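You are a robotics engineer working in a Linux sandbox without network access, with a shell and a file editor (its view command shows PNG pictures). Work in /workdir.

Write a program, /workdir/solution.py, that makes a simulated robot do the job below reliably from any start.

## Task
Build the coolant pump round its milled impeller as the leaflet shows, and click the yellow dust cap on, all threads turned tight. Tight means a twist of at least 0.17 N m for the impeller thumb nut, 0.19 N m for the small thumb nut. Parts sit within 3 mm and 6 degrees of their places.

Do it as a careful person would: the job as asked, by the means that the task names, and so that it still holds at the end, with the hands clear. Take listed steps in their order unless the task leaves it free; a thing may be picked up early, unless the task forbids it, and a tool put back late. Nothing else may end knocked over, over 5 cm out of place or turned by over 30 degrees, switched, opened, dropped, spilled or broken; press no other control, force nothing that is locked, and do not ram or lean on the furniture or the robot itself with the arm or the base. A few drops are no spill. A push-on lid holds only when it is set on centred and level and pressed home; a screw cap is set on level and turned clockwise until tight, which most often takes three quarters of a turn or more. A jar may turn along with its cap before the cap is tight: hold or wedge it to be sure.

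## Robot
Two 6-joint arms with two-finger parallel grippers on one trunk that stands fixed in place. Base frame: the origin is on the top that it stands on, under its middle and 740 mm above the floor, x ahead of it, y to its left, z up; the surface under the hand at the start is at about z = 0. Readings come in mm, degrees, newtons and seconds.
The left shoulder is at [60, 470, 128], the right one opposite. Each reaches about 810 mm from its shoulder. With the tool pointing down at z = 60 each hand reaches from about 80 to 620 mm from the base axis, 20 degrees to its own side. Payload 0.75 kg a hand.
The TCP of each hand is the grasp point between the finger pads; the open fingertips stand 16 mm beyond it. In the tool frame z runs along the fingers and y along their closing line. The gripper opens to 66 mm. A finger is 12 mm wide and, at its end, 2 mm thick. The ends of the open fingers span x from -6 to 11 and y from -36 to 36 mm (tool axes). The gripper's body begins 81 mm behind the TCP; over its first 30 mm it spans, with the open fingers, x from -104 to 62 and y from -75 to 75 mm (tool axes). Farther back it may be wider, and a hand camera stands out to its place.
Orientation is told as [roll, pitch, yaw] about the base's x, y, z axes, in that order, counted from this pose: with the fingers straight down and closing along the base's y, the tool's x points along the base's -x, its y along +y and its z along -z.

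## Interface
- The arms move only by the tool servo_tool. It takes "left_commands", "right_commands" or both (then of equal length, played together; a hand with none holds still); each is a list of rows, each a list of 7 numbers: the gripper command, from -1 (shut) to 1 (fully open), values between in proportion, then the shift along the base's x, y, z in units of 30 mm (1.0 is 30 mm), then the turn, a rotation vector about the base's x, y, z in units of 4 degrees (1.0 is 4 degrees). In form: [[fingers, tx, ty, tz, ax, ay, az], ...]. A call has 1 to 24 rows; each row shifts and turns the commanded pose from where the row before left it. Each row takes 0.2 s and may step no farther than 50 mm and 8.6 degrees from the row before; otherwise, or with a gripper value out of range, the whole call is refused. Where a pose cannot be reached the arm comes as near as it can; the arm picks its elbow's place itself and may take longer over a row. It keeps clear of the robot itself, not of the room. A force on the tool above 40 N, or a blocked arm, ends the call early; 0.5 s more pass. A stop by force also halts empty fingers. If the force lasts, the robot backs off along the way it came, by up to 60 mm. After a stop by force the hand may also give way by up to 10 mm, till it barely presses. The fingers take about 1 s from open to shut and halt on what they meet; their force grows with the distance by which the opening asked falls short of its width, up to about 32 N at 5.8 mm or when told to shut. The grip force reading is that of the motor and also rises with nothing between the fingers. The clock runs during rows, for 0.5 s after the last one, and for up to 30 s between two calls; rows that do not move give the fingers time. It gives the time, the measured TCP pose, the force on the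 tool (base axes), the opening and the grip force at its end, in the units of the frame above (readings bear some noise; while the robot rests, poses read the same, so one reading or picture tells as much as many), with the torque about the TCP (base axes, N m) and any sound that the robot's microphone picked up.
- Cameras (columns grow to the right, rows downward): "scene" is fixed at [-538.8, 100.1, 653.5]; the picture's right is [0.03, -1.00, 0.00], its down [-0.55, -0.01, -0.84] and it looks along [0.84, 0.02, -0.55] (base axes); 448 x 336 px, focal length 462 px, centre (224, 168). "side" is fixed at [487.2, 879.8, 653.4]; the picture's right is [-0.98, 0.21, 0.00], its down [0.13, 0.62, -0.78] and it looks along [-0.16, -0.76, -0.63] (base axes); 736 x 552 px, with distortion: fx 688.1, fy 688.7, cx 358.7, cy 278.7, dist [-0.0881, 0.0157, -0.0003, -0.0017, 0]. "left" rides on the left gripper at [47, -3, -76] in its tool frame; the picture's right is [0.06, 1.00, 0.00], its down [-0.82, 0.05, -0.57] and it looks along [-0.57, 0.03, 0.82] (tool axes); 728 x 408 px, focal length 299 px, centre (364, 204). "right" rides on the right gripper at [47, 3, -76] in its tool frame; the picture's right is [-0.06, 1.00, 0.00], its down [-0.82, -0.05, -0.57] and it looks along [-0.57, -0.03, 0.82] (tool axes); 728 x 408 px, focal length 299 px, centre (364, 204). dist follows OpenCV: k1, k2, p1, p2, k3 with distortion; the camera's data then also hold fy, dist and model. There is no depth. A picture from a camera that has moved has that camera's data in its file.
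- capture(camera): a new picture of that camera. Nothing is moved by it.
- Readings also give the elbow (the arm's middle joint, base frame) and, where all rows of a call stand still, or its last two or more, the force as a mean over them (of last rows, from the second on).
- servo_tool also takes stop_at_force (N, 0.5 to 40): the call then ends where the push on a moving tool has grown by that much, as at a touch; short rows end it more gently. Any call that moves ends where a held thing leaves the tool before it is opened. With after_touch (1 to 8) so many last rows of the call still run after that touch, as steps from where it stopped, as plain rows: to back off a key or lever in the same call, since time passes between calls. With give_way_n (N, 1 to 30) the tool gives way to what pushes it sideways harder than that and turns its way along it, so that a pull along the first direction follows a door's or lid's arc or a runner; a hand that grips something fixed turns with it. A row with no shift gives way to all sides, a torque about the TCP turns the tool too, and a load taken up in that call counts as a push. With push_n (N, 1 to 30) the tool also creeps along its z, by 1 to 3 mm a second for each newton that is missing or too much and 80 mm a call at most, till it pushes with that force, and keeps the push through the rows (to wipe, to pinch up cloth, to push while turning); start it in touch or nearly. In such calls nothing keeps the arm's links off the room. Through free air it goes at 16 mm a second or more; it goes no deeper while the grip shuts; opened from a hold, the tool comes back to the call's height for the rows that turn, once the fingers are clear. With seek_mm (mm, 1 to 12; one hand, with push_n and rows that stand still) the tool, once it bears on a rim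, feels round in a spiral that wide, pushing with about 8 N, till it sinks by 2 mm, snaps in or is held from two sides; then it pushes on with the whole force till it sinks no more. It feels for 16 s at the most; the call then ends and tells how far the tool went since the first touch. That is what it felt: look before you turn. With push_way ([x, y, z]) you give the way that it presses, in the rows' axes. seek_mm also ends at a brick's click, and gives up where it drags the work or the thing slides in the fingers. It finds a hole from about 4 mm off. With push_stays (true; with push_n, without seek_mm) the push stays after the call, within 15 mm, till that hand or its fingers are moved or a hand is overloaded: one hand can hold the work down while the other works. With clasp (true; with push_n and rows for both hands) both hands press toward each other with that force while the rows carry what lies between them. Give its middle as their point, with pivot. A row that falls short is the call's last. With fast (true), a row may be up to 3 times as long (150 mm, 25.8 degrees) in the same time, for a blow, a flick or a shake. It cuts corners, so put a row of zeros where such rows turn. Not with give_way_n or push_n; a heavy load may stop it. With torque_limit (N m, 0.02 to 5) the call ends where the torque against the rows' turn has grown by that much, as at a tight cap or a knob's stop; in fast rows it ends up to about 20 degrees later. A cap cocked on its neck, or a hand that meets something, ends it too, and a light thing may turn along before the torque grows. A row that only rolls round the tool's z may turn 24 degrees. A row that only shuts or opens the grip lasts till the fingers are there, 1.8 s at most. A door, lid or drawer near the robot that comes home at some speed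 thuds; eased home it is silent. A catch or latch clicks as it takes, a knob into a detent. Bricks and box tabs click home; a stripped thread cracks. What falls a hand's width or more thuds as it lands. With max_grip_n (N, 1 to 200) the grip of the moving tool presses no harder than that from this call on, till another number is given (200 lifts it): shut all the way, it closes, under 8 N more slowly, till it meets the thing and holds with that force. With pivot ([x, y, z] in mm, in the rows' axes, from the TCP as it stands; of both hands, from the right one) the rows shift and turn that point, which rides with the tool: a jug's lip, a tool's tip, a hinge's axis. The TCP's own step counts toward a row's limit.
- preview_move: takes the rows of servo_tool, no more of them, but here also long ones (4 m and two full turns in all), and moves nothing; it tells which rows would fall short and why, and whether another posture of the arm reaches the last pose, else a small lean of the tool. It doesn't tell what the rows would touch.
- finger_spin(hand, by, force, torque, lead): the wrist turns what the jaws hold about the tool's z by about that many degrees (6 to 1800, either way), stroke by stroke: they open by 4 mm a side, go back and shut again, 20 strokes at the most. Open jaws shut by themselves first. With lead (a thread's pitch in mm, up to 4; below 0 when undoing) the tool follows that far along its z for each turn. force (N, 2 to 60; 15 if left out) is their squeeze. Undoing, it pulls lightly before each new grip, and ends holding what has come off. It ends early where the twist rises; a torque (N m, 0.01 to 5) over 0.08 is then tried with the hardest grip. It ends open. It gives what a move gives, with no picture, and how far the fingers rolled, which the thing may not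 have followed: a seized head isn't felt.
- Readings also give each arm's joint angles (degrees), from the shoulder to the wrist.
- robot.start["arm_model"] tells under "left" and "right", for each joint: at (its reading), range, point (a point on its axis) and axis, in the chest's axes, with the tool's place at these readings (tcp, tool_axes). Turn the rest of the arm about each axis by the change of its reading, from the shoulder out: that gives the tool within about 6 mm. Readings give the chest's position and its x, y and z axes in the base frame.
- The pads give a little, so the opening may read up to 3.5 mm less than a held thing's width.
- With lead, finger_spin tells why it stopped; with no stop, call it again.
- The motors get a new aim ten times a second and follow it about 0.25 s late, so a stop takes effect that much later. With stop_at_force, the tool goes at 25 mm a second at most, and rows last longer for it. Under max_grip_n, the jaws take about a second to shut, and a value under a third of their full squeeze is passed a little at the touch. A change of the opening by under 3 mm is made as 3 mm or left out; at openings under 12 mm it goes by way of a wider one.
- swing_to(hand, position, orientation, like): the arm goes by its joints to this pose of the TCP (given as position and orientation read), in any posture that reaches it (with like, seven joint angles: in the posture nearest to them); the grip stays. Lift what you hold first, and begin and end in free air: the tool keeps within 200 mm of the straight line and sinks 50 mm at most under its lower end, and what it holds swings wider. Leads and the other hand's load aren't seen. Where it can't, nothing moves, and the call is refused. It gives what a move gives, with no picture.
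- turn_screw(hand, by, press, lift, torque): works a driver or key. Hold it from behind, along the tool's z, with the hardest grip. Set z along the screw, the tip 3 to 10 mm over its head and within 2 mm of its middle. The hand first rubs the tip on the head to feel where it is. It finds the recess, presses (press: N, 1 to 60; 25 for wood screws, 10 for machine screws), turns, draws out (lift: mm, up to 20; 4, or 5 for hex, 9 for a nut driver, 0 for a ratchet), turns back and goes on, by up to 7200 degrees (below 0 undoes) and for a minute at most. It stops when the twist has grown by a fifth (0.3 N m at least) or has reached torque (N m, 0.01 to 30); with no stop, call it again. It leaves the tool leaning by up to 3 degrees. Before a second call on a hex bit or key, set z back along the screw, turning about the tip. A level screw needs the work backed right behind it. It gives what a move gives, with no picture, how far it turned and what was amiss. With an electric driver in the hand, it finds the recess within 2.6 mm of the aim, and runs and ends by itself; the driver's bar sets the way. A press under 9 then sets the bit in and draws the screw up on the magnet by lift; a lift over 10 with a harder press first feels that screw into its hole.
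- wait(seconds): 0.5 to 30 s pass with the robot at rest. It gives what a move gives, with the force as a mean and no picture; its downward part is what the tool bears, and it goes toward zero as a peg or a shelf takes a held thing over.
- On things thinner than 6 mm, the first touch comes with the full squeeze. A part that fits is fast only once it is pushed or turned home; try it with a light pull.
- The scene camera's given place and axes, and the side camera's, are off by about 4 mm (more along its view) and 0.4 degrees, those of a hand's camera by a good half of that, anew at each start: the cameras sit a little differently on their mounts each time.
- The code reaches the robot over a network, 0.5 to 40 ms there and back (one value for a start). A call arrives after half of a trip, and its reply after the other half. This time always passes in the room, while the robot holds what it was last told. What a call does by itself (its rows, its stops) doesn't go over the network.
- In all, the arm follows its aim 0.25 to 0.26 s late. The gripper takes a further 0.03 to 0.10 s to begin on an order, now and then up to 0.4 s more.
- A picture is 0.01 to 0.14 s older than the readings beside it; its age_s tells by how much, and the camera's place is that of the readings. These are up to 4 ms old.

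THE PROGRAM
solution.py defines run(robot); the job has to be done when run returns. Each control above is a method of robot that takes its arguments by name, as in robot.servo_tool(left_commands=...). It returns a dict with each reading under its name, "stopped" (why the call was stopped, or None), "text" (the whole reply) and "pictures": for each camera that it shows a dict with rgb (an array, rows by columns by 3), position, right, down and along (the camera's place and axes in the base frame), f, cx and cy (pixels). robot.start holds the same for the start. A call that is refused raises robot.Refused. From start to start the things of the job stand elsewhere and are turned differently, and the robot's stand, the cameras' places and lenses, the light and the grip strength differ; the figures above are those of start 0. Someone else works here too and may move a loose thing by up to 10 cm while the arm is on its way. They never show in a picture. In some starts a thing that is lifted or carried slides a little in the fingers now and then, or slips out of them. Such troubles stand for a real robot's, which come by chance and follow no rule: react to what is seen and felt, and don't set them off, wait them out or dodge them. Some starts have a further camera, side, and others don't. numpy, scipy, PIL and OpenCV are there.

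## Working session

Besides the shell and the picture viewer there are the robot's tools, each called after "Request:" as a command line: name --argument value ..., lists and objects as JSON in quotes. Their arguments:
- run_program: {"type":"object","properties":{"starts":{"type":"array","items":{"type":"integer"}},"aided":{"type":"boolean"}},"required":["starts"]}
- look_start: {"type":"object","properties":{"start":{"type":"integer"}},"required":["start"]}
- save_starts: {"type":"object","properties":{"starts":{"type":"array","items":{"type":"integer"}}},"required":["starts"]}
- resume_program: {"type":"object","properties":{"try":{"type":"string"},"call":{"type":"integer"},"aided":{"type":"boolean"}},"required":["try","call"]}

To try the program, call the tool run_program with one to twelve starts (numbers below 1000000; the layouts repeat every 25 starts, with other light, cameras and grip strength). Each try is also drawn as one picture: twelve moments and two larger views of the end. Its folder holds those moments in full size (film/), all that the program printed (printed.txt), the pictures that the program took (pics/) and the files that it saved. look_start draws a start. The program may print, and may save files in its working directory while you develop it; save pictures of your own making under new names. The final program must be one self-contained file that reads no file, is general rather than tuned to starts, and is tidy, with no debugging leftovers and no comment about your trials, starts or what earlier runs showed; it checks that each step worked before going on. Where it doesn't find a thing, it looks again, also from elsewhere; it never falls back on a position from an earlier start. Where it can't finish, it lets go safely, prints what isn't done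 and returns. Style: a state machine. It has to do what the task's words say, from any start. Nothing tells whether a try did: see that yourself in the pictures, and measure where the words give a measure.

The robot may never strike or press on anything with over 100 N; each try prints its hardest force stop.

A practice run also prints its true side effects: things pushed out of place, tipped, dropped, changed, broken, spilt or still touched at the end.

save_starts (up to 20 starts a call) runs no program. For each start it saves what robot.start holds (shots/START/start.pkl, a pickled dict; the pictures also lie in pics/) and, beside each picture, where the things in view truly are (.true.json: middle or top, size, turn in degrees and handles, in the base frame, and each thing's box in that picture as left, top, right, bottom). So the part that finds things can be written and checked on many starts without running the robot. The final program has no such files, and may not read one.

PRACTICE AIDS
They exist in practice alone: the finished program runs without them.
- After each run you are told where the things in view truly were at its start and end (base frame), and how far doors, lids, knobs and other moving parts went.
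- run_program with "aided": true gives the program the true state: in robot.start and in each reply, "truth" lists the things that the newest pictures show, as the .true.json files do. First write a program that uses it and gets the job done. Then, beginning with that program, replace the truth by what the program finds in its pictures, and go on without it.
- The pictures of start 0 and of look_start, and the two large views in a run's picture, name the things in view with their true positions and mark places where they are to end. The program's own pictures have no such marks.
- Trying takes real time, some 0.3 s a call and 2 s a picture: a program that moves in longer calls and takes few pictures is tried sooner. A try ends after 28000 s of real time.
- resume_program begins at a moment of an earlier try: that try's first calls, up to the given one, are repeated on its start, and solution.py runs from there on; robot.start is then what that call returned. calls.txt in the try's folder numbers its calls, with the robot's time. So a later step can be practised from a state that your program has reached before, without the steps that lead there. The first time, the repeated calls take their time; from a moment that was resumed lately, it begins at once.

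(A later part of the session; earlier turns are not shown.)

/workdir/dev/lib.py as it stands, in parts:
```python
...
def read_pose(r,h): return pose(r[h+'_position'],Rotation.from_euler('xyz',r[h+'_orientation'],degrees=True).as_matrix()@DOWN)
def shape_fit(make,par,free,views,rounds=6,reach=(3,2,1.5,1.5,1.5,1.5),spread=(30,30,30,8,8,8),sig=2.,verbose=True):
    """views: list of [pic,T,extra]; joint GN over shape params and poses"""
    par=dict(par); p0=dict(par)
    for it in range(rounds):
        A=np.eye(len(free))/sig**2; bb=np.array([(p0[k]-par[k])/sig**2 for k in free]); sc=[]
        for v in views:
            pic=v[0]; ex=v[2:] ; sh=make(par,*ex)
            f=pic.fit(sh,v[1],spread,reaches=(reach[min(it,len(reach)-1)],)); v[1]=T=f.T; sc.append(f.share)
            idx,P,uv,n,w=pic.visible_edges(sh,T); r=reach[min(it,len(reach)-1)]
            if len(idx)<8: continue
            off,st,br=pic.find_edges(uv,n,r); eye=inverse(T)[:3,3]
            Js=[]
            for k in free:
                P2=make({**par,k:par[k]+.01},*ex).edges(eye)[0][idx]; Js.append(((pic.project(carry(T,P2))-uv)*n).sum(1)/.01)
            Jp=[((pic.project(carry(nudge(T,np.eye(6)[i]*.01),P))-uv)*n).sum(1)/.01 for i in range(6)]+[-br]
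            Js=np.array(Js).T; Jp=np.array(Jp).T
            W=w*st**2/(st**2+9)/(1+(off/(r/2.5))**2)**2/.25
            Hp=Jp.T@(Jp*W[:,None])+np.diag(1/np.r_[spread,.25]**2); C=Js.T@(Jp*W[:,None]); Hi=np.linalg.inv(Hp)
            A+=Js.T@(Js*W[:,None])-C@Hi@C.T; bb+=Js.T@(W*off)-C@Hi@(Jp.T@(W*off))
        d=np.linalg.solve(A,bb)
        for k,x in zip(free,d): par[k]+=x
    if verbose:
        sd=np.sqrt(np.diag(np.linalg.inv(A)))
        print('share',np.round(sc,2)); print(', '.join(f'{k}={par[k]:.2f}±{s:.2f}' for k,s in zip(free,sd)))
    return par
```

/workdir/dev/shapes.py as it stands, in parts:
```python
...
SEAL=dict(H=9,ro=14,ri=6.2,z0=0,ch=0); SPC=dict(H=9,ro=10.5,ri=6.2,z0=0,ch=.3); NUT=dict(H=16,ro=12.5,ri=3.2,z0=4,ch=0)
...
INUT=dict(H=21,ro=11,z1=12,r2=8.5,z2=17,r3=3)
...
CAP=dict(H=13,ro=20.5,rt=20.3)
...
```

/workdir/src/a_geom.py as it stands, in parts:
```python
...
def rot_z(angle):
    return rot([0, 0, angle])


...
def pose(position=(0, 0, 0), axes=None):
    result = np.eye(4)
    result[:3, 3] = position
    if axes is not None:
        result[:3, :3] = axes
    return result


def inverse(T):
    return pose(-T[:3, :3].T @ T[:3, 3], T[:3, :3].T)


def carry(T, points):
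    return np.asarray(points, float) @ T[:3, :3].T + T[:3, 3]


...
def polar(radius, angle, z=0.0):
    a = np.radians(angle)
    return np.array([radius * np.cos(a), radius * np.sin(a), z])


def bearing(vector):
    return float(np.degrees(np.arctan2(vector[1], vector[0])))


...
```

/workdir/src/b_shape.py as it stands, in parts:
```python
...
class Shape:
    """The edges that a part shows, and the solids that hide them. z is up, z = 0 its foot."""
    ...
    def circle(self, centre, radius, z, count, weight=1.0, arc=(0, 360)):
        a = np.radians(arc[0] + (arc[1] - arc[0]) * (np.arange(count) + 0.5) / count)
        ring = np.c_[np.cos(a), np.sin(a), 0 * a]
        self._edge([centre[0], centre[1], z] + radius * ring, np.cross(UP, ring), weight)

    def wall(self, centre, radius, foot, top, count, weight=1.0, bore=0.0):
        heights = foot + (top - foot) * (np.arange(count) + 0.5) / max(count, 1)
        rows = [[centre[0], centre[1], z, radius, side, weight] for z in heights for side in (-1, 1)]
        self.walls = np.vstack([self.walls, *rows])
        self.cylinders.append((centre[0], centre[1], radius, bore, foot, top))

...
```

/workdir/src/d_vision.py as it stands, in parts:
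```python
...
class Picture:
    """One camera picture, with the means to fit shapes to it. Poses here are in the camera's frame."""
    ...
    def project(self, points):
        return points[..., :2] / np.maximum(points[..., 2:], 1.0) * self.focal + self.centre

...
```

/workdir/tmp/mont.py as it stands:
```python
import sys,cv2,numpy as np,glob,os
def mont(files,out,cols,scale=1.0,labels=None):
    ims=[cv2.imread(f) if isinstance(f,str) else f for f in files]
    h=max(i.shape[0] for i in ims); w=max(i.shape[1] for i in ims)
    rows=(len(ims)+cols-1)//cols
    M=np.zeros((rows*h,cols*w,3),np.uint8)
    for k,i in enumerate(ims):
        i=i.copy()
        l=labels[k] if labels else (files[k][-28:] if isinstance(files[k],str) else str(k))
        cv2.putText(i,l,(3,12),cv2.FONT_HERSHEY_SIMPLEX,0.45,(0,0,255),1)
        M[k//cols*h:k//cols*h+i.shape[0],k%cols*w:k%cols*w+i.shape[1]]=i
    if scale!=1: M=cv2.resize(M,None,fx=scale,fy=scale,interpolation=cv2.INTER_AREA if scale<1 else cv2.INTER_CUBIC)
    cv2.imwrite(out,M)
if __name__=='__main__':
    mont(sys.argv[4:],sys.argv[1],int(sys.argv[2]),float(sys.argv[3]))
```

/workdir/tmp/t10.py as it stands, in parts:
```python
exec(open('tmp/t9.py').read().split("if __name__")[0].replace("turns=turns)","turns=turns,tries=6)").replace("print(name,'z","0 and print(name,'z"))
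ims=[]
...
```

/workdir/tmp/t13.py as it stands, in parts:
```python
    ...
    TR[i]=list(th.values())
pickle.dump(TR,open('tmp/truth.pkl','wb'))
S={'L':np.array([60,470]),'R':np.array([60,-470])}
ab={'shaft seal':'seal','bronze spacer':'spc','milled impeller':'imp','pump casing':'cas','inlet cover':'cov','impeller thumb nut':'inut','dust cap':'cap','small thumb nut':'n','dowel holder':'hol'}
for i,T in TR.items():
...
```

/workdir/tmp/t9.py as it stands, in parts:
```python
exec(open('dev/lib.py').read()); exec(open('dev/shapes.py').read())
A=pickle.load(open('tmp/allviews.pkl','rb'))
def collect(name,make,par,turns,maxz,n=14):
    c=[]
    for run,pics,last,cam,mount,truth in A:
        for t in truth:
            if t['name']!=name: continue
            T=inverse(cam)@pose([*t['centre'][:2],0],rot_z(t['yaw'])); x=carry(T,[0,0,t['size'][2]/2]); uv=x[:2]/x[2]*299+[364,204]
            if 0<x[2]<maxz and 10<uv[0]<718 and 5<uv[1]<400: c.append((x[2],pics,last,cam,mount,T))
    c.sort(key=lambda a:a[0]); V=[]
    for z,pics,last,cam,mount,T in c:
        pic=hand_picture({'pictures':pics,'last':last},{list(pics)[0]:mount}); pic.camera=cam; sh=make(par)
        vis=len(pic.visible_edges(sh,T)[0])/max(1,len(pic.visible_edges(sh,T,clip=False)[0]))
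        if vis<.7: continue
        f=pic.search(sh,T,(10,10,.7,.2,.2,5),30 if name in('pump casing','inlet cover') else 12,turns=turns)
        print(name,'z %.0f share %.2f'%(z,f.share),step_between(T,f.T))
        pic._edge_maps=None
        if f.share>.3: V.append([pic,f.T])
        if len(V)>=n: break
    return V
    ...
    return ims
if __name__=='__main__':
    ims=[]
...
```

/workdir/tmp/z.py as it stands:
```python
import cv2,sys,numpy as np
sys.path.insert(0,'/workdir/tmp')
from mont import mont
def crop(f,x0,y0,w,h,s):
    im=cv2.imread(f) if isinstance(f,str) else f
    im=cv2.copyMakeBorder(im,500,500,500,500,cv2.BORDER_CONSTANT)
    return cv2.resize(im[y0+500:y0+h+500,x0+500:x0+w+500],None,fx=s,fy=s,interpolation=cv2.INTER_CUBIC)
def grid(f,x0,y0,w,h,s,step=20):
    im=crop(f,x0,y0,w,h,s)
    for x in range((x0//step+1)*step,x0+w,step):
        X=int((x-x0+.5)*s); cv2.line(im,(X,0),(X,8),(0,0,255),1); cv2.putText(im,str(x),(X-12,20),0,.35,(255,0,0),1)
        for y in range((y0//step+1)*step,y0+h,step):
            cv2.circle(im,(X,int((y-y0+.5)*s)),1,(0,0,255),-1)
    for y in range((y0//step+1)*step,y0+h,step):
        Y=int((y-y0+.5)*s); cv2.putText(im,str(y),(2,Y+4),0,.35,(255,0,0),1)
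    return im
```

View /workdir/tmp/a.png

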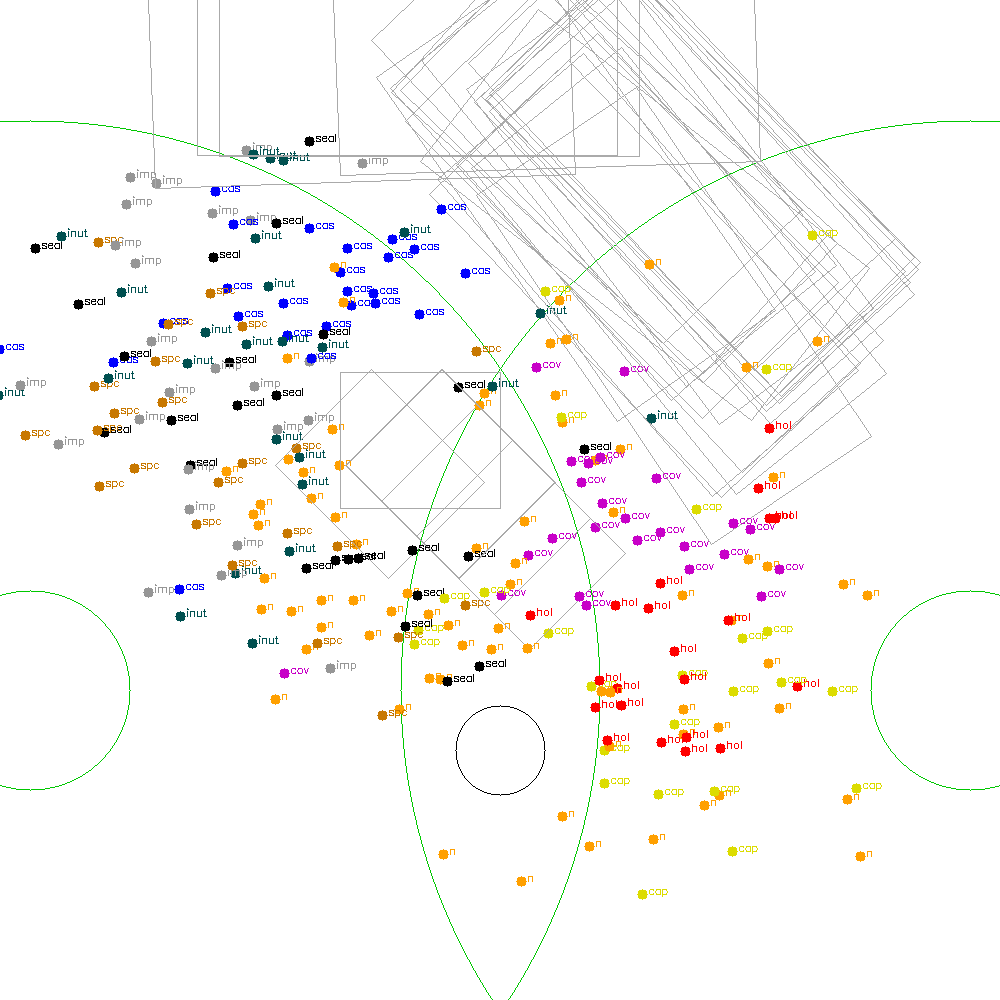

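```bash
cd /workdir; python3 tmp/mont.py tmp/a.png 3 0.85 shots/{3,14,15,24,21,6}/pics/000_side.png; python3 tmp/mont.py tmp/b.png 4 1 shots/{0,3,14,15,24,21,6,7}/pics/000_scene.png; python3 - <<'E'
import pickle,numpy as np
s=pickle.load(open('/workdir/shots/0/start.pkl','rb'))
print(s['arm_model']['right'])
for i in range(0,25,3):
    s=pickle.load(open(f'/workdir/shots/{i}/start.pkl','rb')); print(i,s['pictures']['scene']['position'],s['pictures']['side']['position'],s['left_position'],s['right_position'])
E
```

```text
{'at': [52.68, 22.76, 0.0, 53.38, 0.08, 104.56, 52.58], 'range': [[-175.0, 175.0], [-104.0, 70.0], [0.0, 0.0], [2.0, 178.0], [-175.0, 175.0], [-105.0, 126.0], [-175.0, 175.0]], 'point': [[60.0, -470.0, -48.0], [60.0, -470.0, 0.0], [60.0, -470.0, 0.0], [163.7, -334.0, 253.6], [281.4, -179.6, 301.5], [340.2, -102.4, 325.5], [339.3, -103.3, 220.7]], 'axis': [[0.0, 0.0, 1.0], [-0.7953, 0.6063, 0.0], [0.0, 0.0, 0.0], [-0.7953, 0.6063, 0.0], [0.5886, 0.7721, 0.2395], [-0.7955, 0.606, 0.0014], [-0.0086, -0.0089, -0.9999]], 'slides': [False, False, False, False, False, False, False], 'tcp': [338.6, -104.2, 125.8], 'tool_axes': [[-1.0, -0.0012, 0.0078], [-0.0013, 1.0, -0.0089], [-0.0078, -0.0089, -0.9999]]}
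0 [-538.8  100.1  653.5] [487.2 879.8 653.4] [301.1, 187.4, 255.5] [338.7, -104.3, 253.9]
3 [-577.1  117.6  772.7] [ 469.3  821.4 1251.6] [339.0, 104.4, 253.4] [291.4, -202.2, 297.2]
6 [-401.2 -296.7  865.2] [403.1 584.1 946.7] [397.0, 469.3, 283.4] [318.0, -322.6, 287.1]
9 [-851.9    8.7  956.2] [1214.2  569.4 1124. ] [363.3, 327.8, 254.8] [300.8, -470.0, 326.2]
12 [-509.3 -176.1  745.8] [290.8 999.9 958.4] [350.7, 52.2, 252.4] [278.0, -220.3, 298.5]
15 [-156.8  690.1 1211.7] [ 309.3 -556.3  935.4] [306.6, 177.3, 255.0] [336.4, -112.5, 254.2]
18 [-523.2  -86.7  639.1] [580.4 839.9 727.9] [303.3, 183.8, 296.8] [341.5, -94.7, 253.9]
21 [-562.5 -274.4  728.3] [920.1 310.9 678.4] [300.3, 469.9, 326.5] [290.0, -302.0, 355.0]
24 [612.9 767.1 642.8] [-519.   883.  1406.2] [346.0, 77.2, 252.7] [269.2, -230.2, 330.7]
```

View /workdir/tmp/a.png

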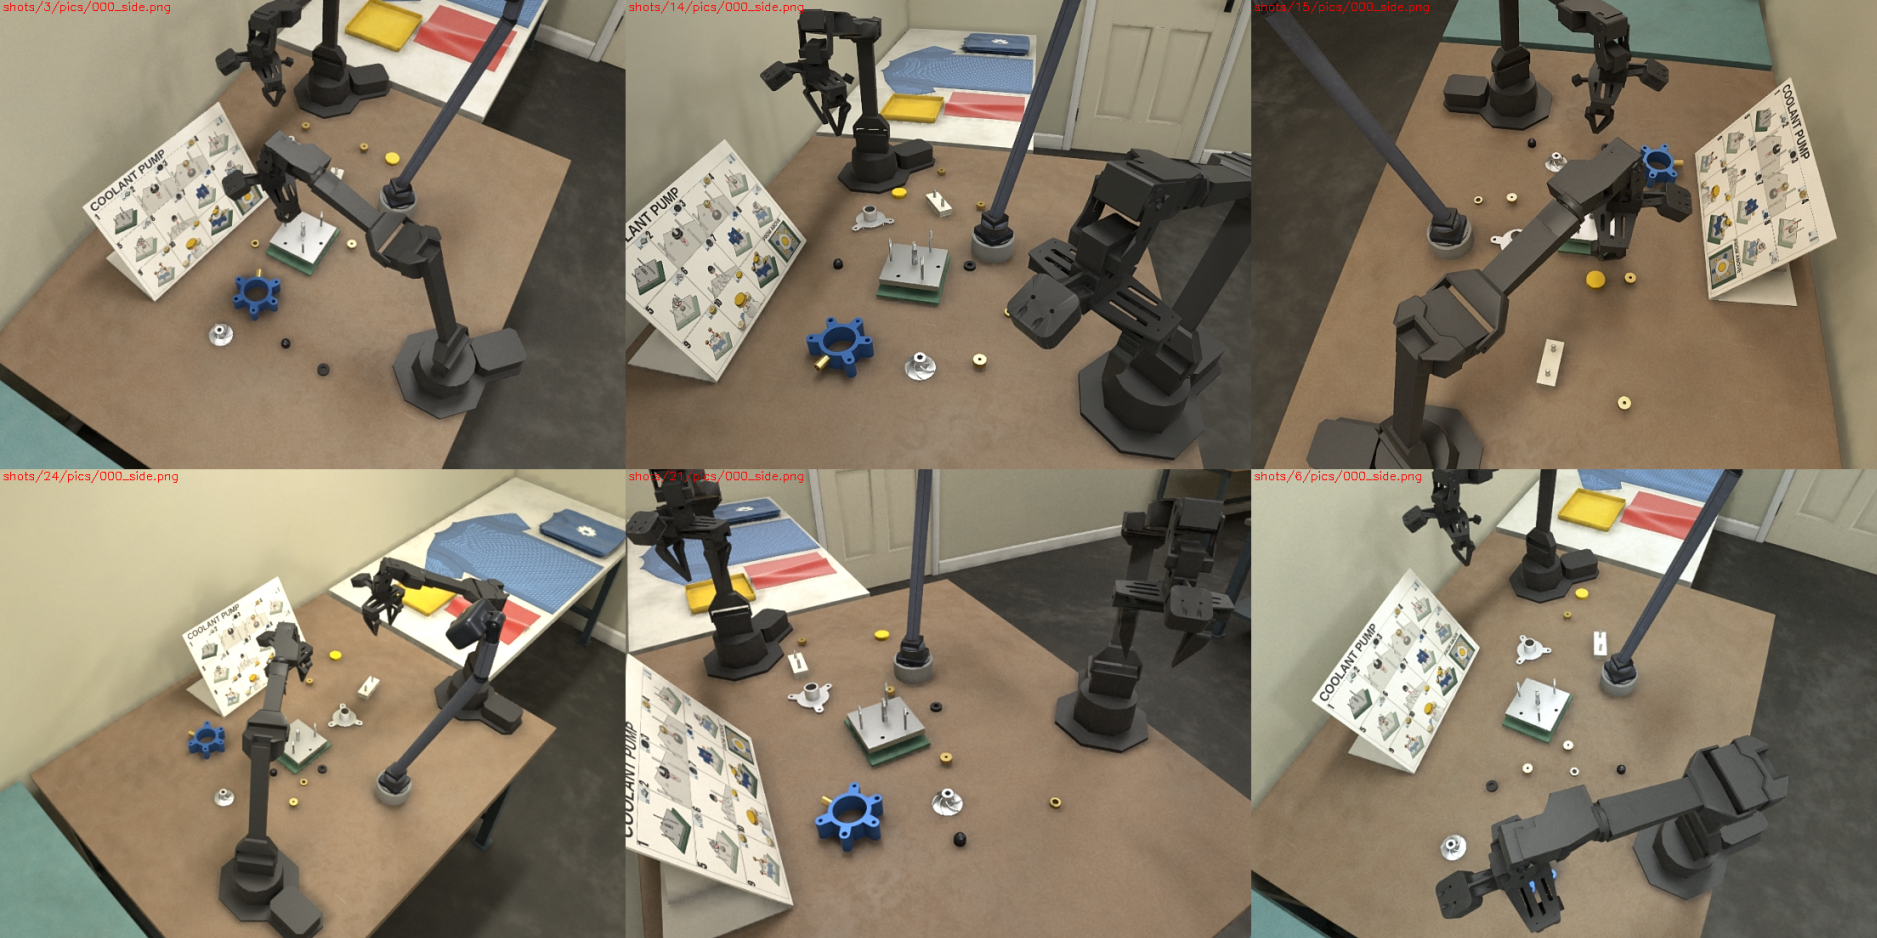

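View /workdir/tmp/b.png

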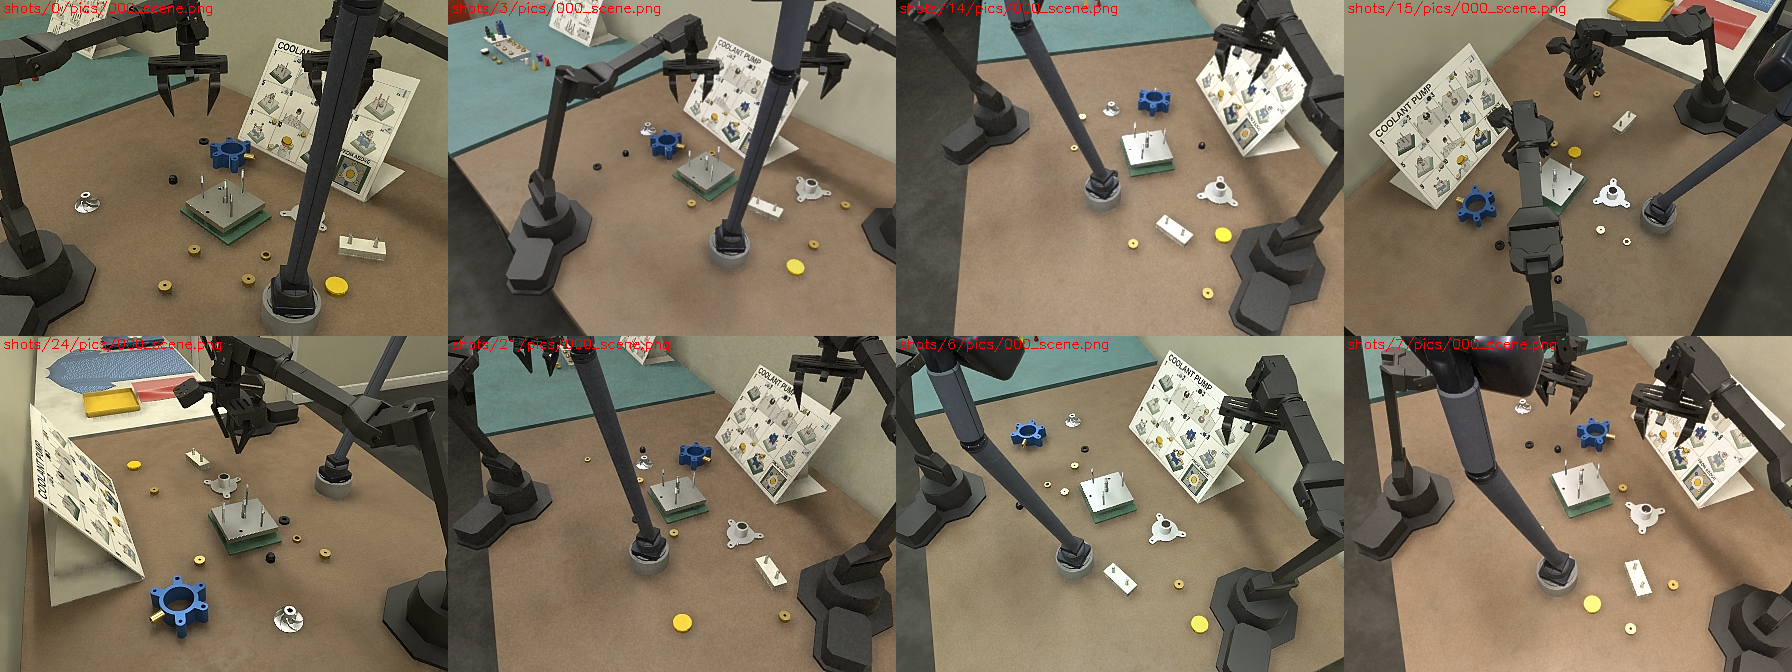

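```bash
cd /workdir; cat > tmp/t14.py <<'E'
exec(open('tmp/t9.py').read().split("if __name__")[0].replace("turns=turns)","turns=turns,tries=6)").replace("print(name,'z","0 and print(name,'z").replace("f.share>.3","f.share>.6"))
import inspect
src=open('dev/lib.py').read().split('def shape_fit')[1].replace("reaches=(reach[min(it,len(reach)-1)],))","reaches=(reach[min(it,len(reach)-1)],),prior=v[0].prior)")
exec('def shape_fit'+src)
def m_ring(p):
    s=Shape(); O=(0,0)
    s.circle(O,p['rt'],p['H']-p['ch'],28); s.circle(O,p['ri'],p['H'],16); s.circle(O,p['ro'],p['z0'],28,.5); s.wall(O,p['ro'],p['z0'],p['H']-p['ch'],2,1,p['ri'])
    return s
for name,make,par,fixed,turns,size in(('shaft seal',m_ring,dict(SEAL,rt=14,ch=.4,z0=.4),['H','ch','z0'],[0],50),('bronze spacer',m_ring,dict(SPC,rt=10.3,ch=.5,z0=.3),['H','ch','z0'],[0],50),('small thumb nut',m_ring,dict(NUT,rt=12.1,z0=5,ch=.3),['H','ch'],[0],50),('impeller thumb nut',m_inut,INUT,[],[0],50),('dust cap',m_cap,CAP,[],[0],70)):
    V=collect(name,make,par,turns,260,12)
    for v in V:
        W=v[0].camera@v[1]; v[0].prior=inverse(v[0].camera)@pose([W[0,3],W[1,3],0.3],rot_z(bearing(W[:3,0])))
    print(name,len(V))
    p=shape_fit(make,par,[k for k in par if k not in fixed],V,spread=(10,10,.2,.1,.1,5),reach=(3,2,1.5,1.5,1.5),rounds=6)
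    print(np.array([(v[0].camera@v[1])[2,3] for v in V]))
# mast
from z import grid
ims=[]
for i,c in((15,'side'),(24,'side'),(6,'side'),(24,'scene'),(15,'scene'),(7,'scene')):
    s=pickle.load(open(f'shots/{i}/start.pkl','rb')); p=Picture(s['pictures'][c]); im=p.rgb[:,:,::-1].copy()
    for x,z,r in [(0,0,45),(0,40,45),(0,70,32)]+[(-t*.5,70+t*.866,22) for t in range(100,600,100)]:
        pts=p.project(carry(inverse(p.camera),[polar(r,a,z)+[x,0,0] for a in range(0,360,20)])); cv2.polylines(im,[pts.round().astype(np.int32)],True,(0,255,0))
    for y in(470,-470):
      for x,z,r in[(60,8,105),(60,72,66),(-75,50,50)]:
        pts=p.project(carry(inverse(p.camera),[polar(r,a,z)+[x,y,0] for a in range(0,360,20)])); cv2.polylines(im,[pts.round().astype(np.int32)],True,(0,255,255))
    t=[t for t in pickle.load(open('tmp/truth.pkl','rb'))[i] if t['name']=='leaflet'][0]; Lf=pose([*t['centre'][:2],0],rot_z(t['yaw']))
    pts=p.project(carry(inverse(p.camera)@Lf,[(-210,-96,0),(210,-96,0),(210,57,265),(-210,57,265)])); cv2.polylines(im,[pts.round().astype(np.int32)],True,(0,0,255))
    ims.append(cv2.resize(im,(736,552)))
mont(ims,'tmp/a.png',3,.85)
E
python3 tmp/t14.py
```

```text
shaft seal 12
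share [0.74 0.78 0.7  0.78 0.83 0.77 0.79 0.84 0.81 0.79 0.85 0.84]
ro=13.80±0.06, ri=6.07±0.04, rt=13.85±0.03
[0.33 0.37 0.47 0.28 0.29 0.29 0.29 0.3  0.27 0.28 0.3  0.29]
bronze spacer 12
share [0.83 0.85 0.64 0.87 0.84 0.78 0.84 0.88 0.79 0.91 0.82 0.9 ]
ro=10.14±0.04, ri=5.96±0.04, rt=10.15±0.04
[0.32 0.32 0.24 0.29 0.3  0.33 0.31 0.3  0.32 0.29 0.3  0.3 ]
small thumb nut 12
share [0.63 0.86 0.9  0.79 0.67 0.85 0.82 0.89 0.91 0.94 0.95 0.67]
ro=12.18±0.04, ri=3.14±0.03, z0=5.60±0.11, rt=11.89±0.03
[0.22 0.32 0.29 0.27 0.27 0.27 0.31 0.32 0.31 0.31 0.31 0.28]
impeller thumb nut 10
share [0.74 0.78 0.83 0.84 0.85 0.74 0.8  0.81 0.86 0.87]
H=20.37±0.10, ro=10.92±0.04, z1=11.58±0.11, r2=8.02±0.04, z2=17.19±0.10, r3=2.99±0.06
[0.31 0.31 0.31 0.3  0.3  0.29 0.3  0.29 0.3  0.3 ]
dust cap 5
share [0.87 0.97 0.85 0.91 0.93]
H=11.86±0.11, ro=20.36±0.07, rt=20.43±0.05
[0.4  0.27 0.3  0.4  0.29]
```

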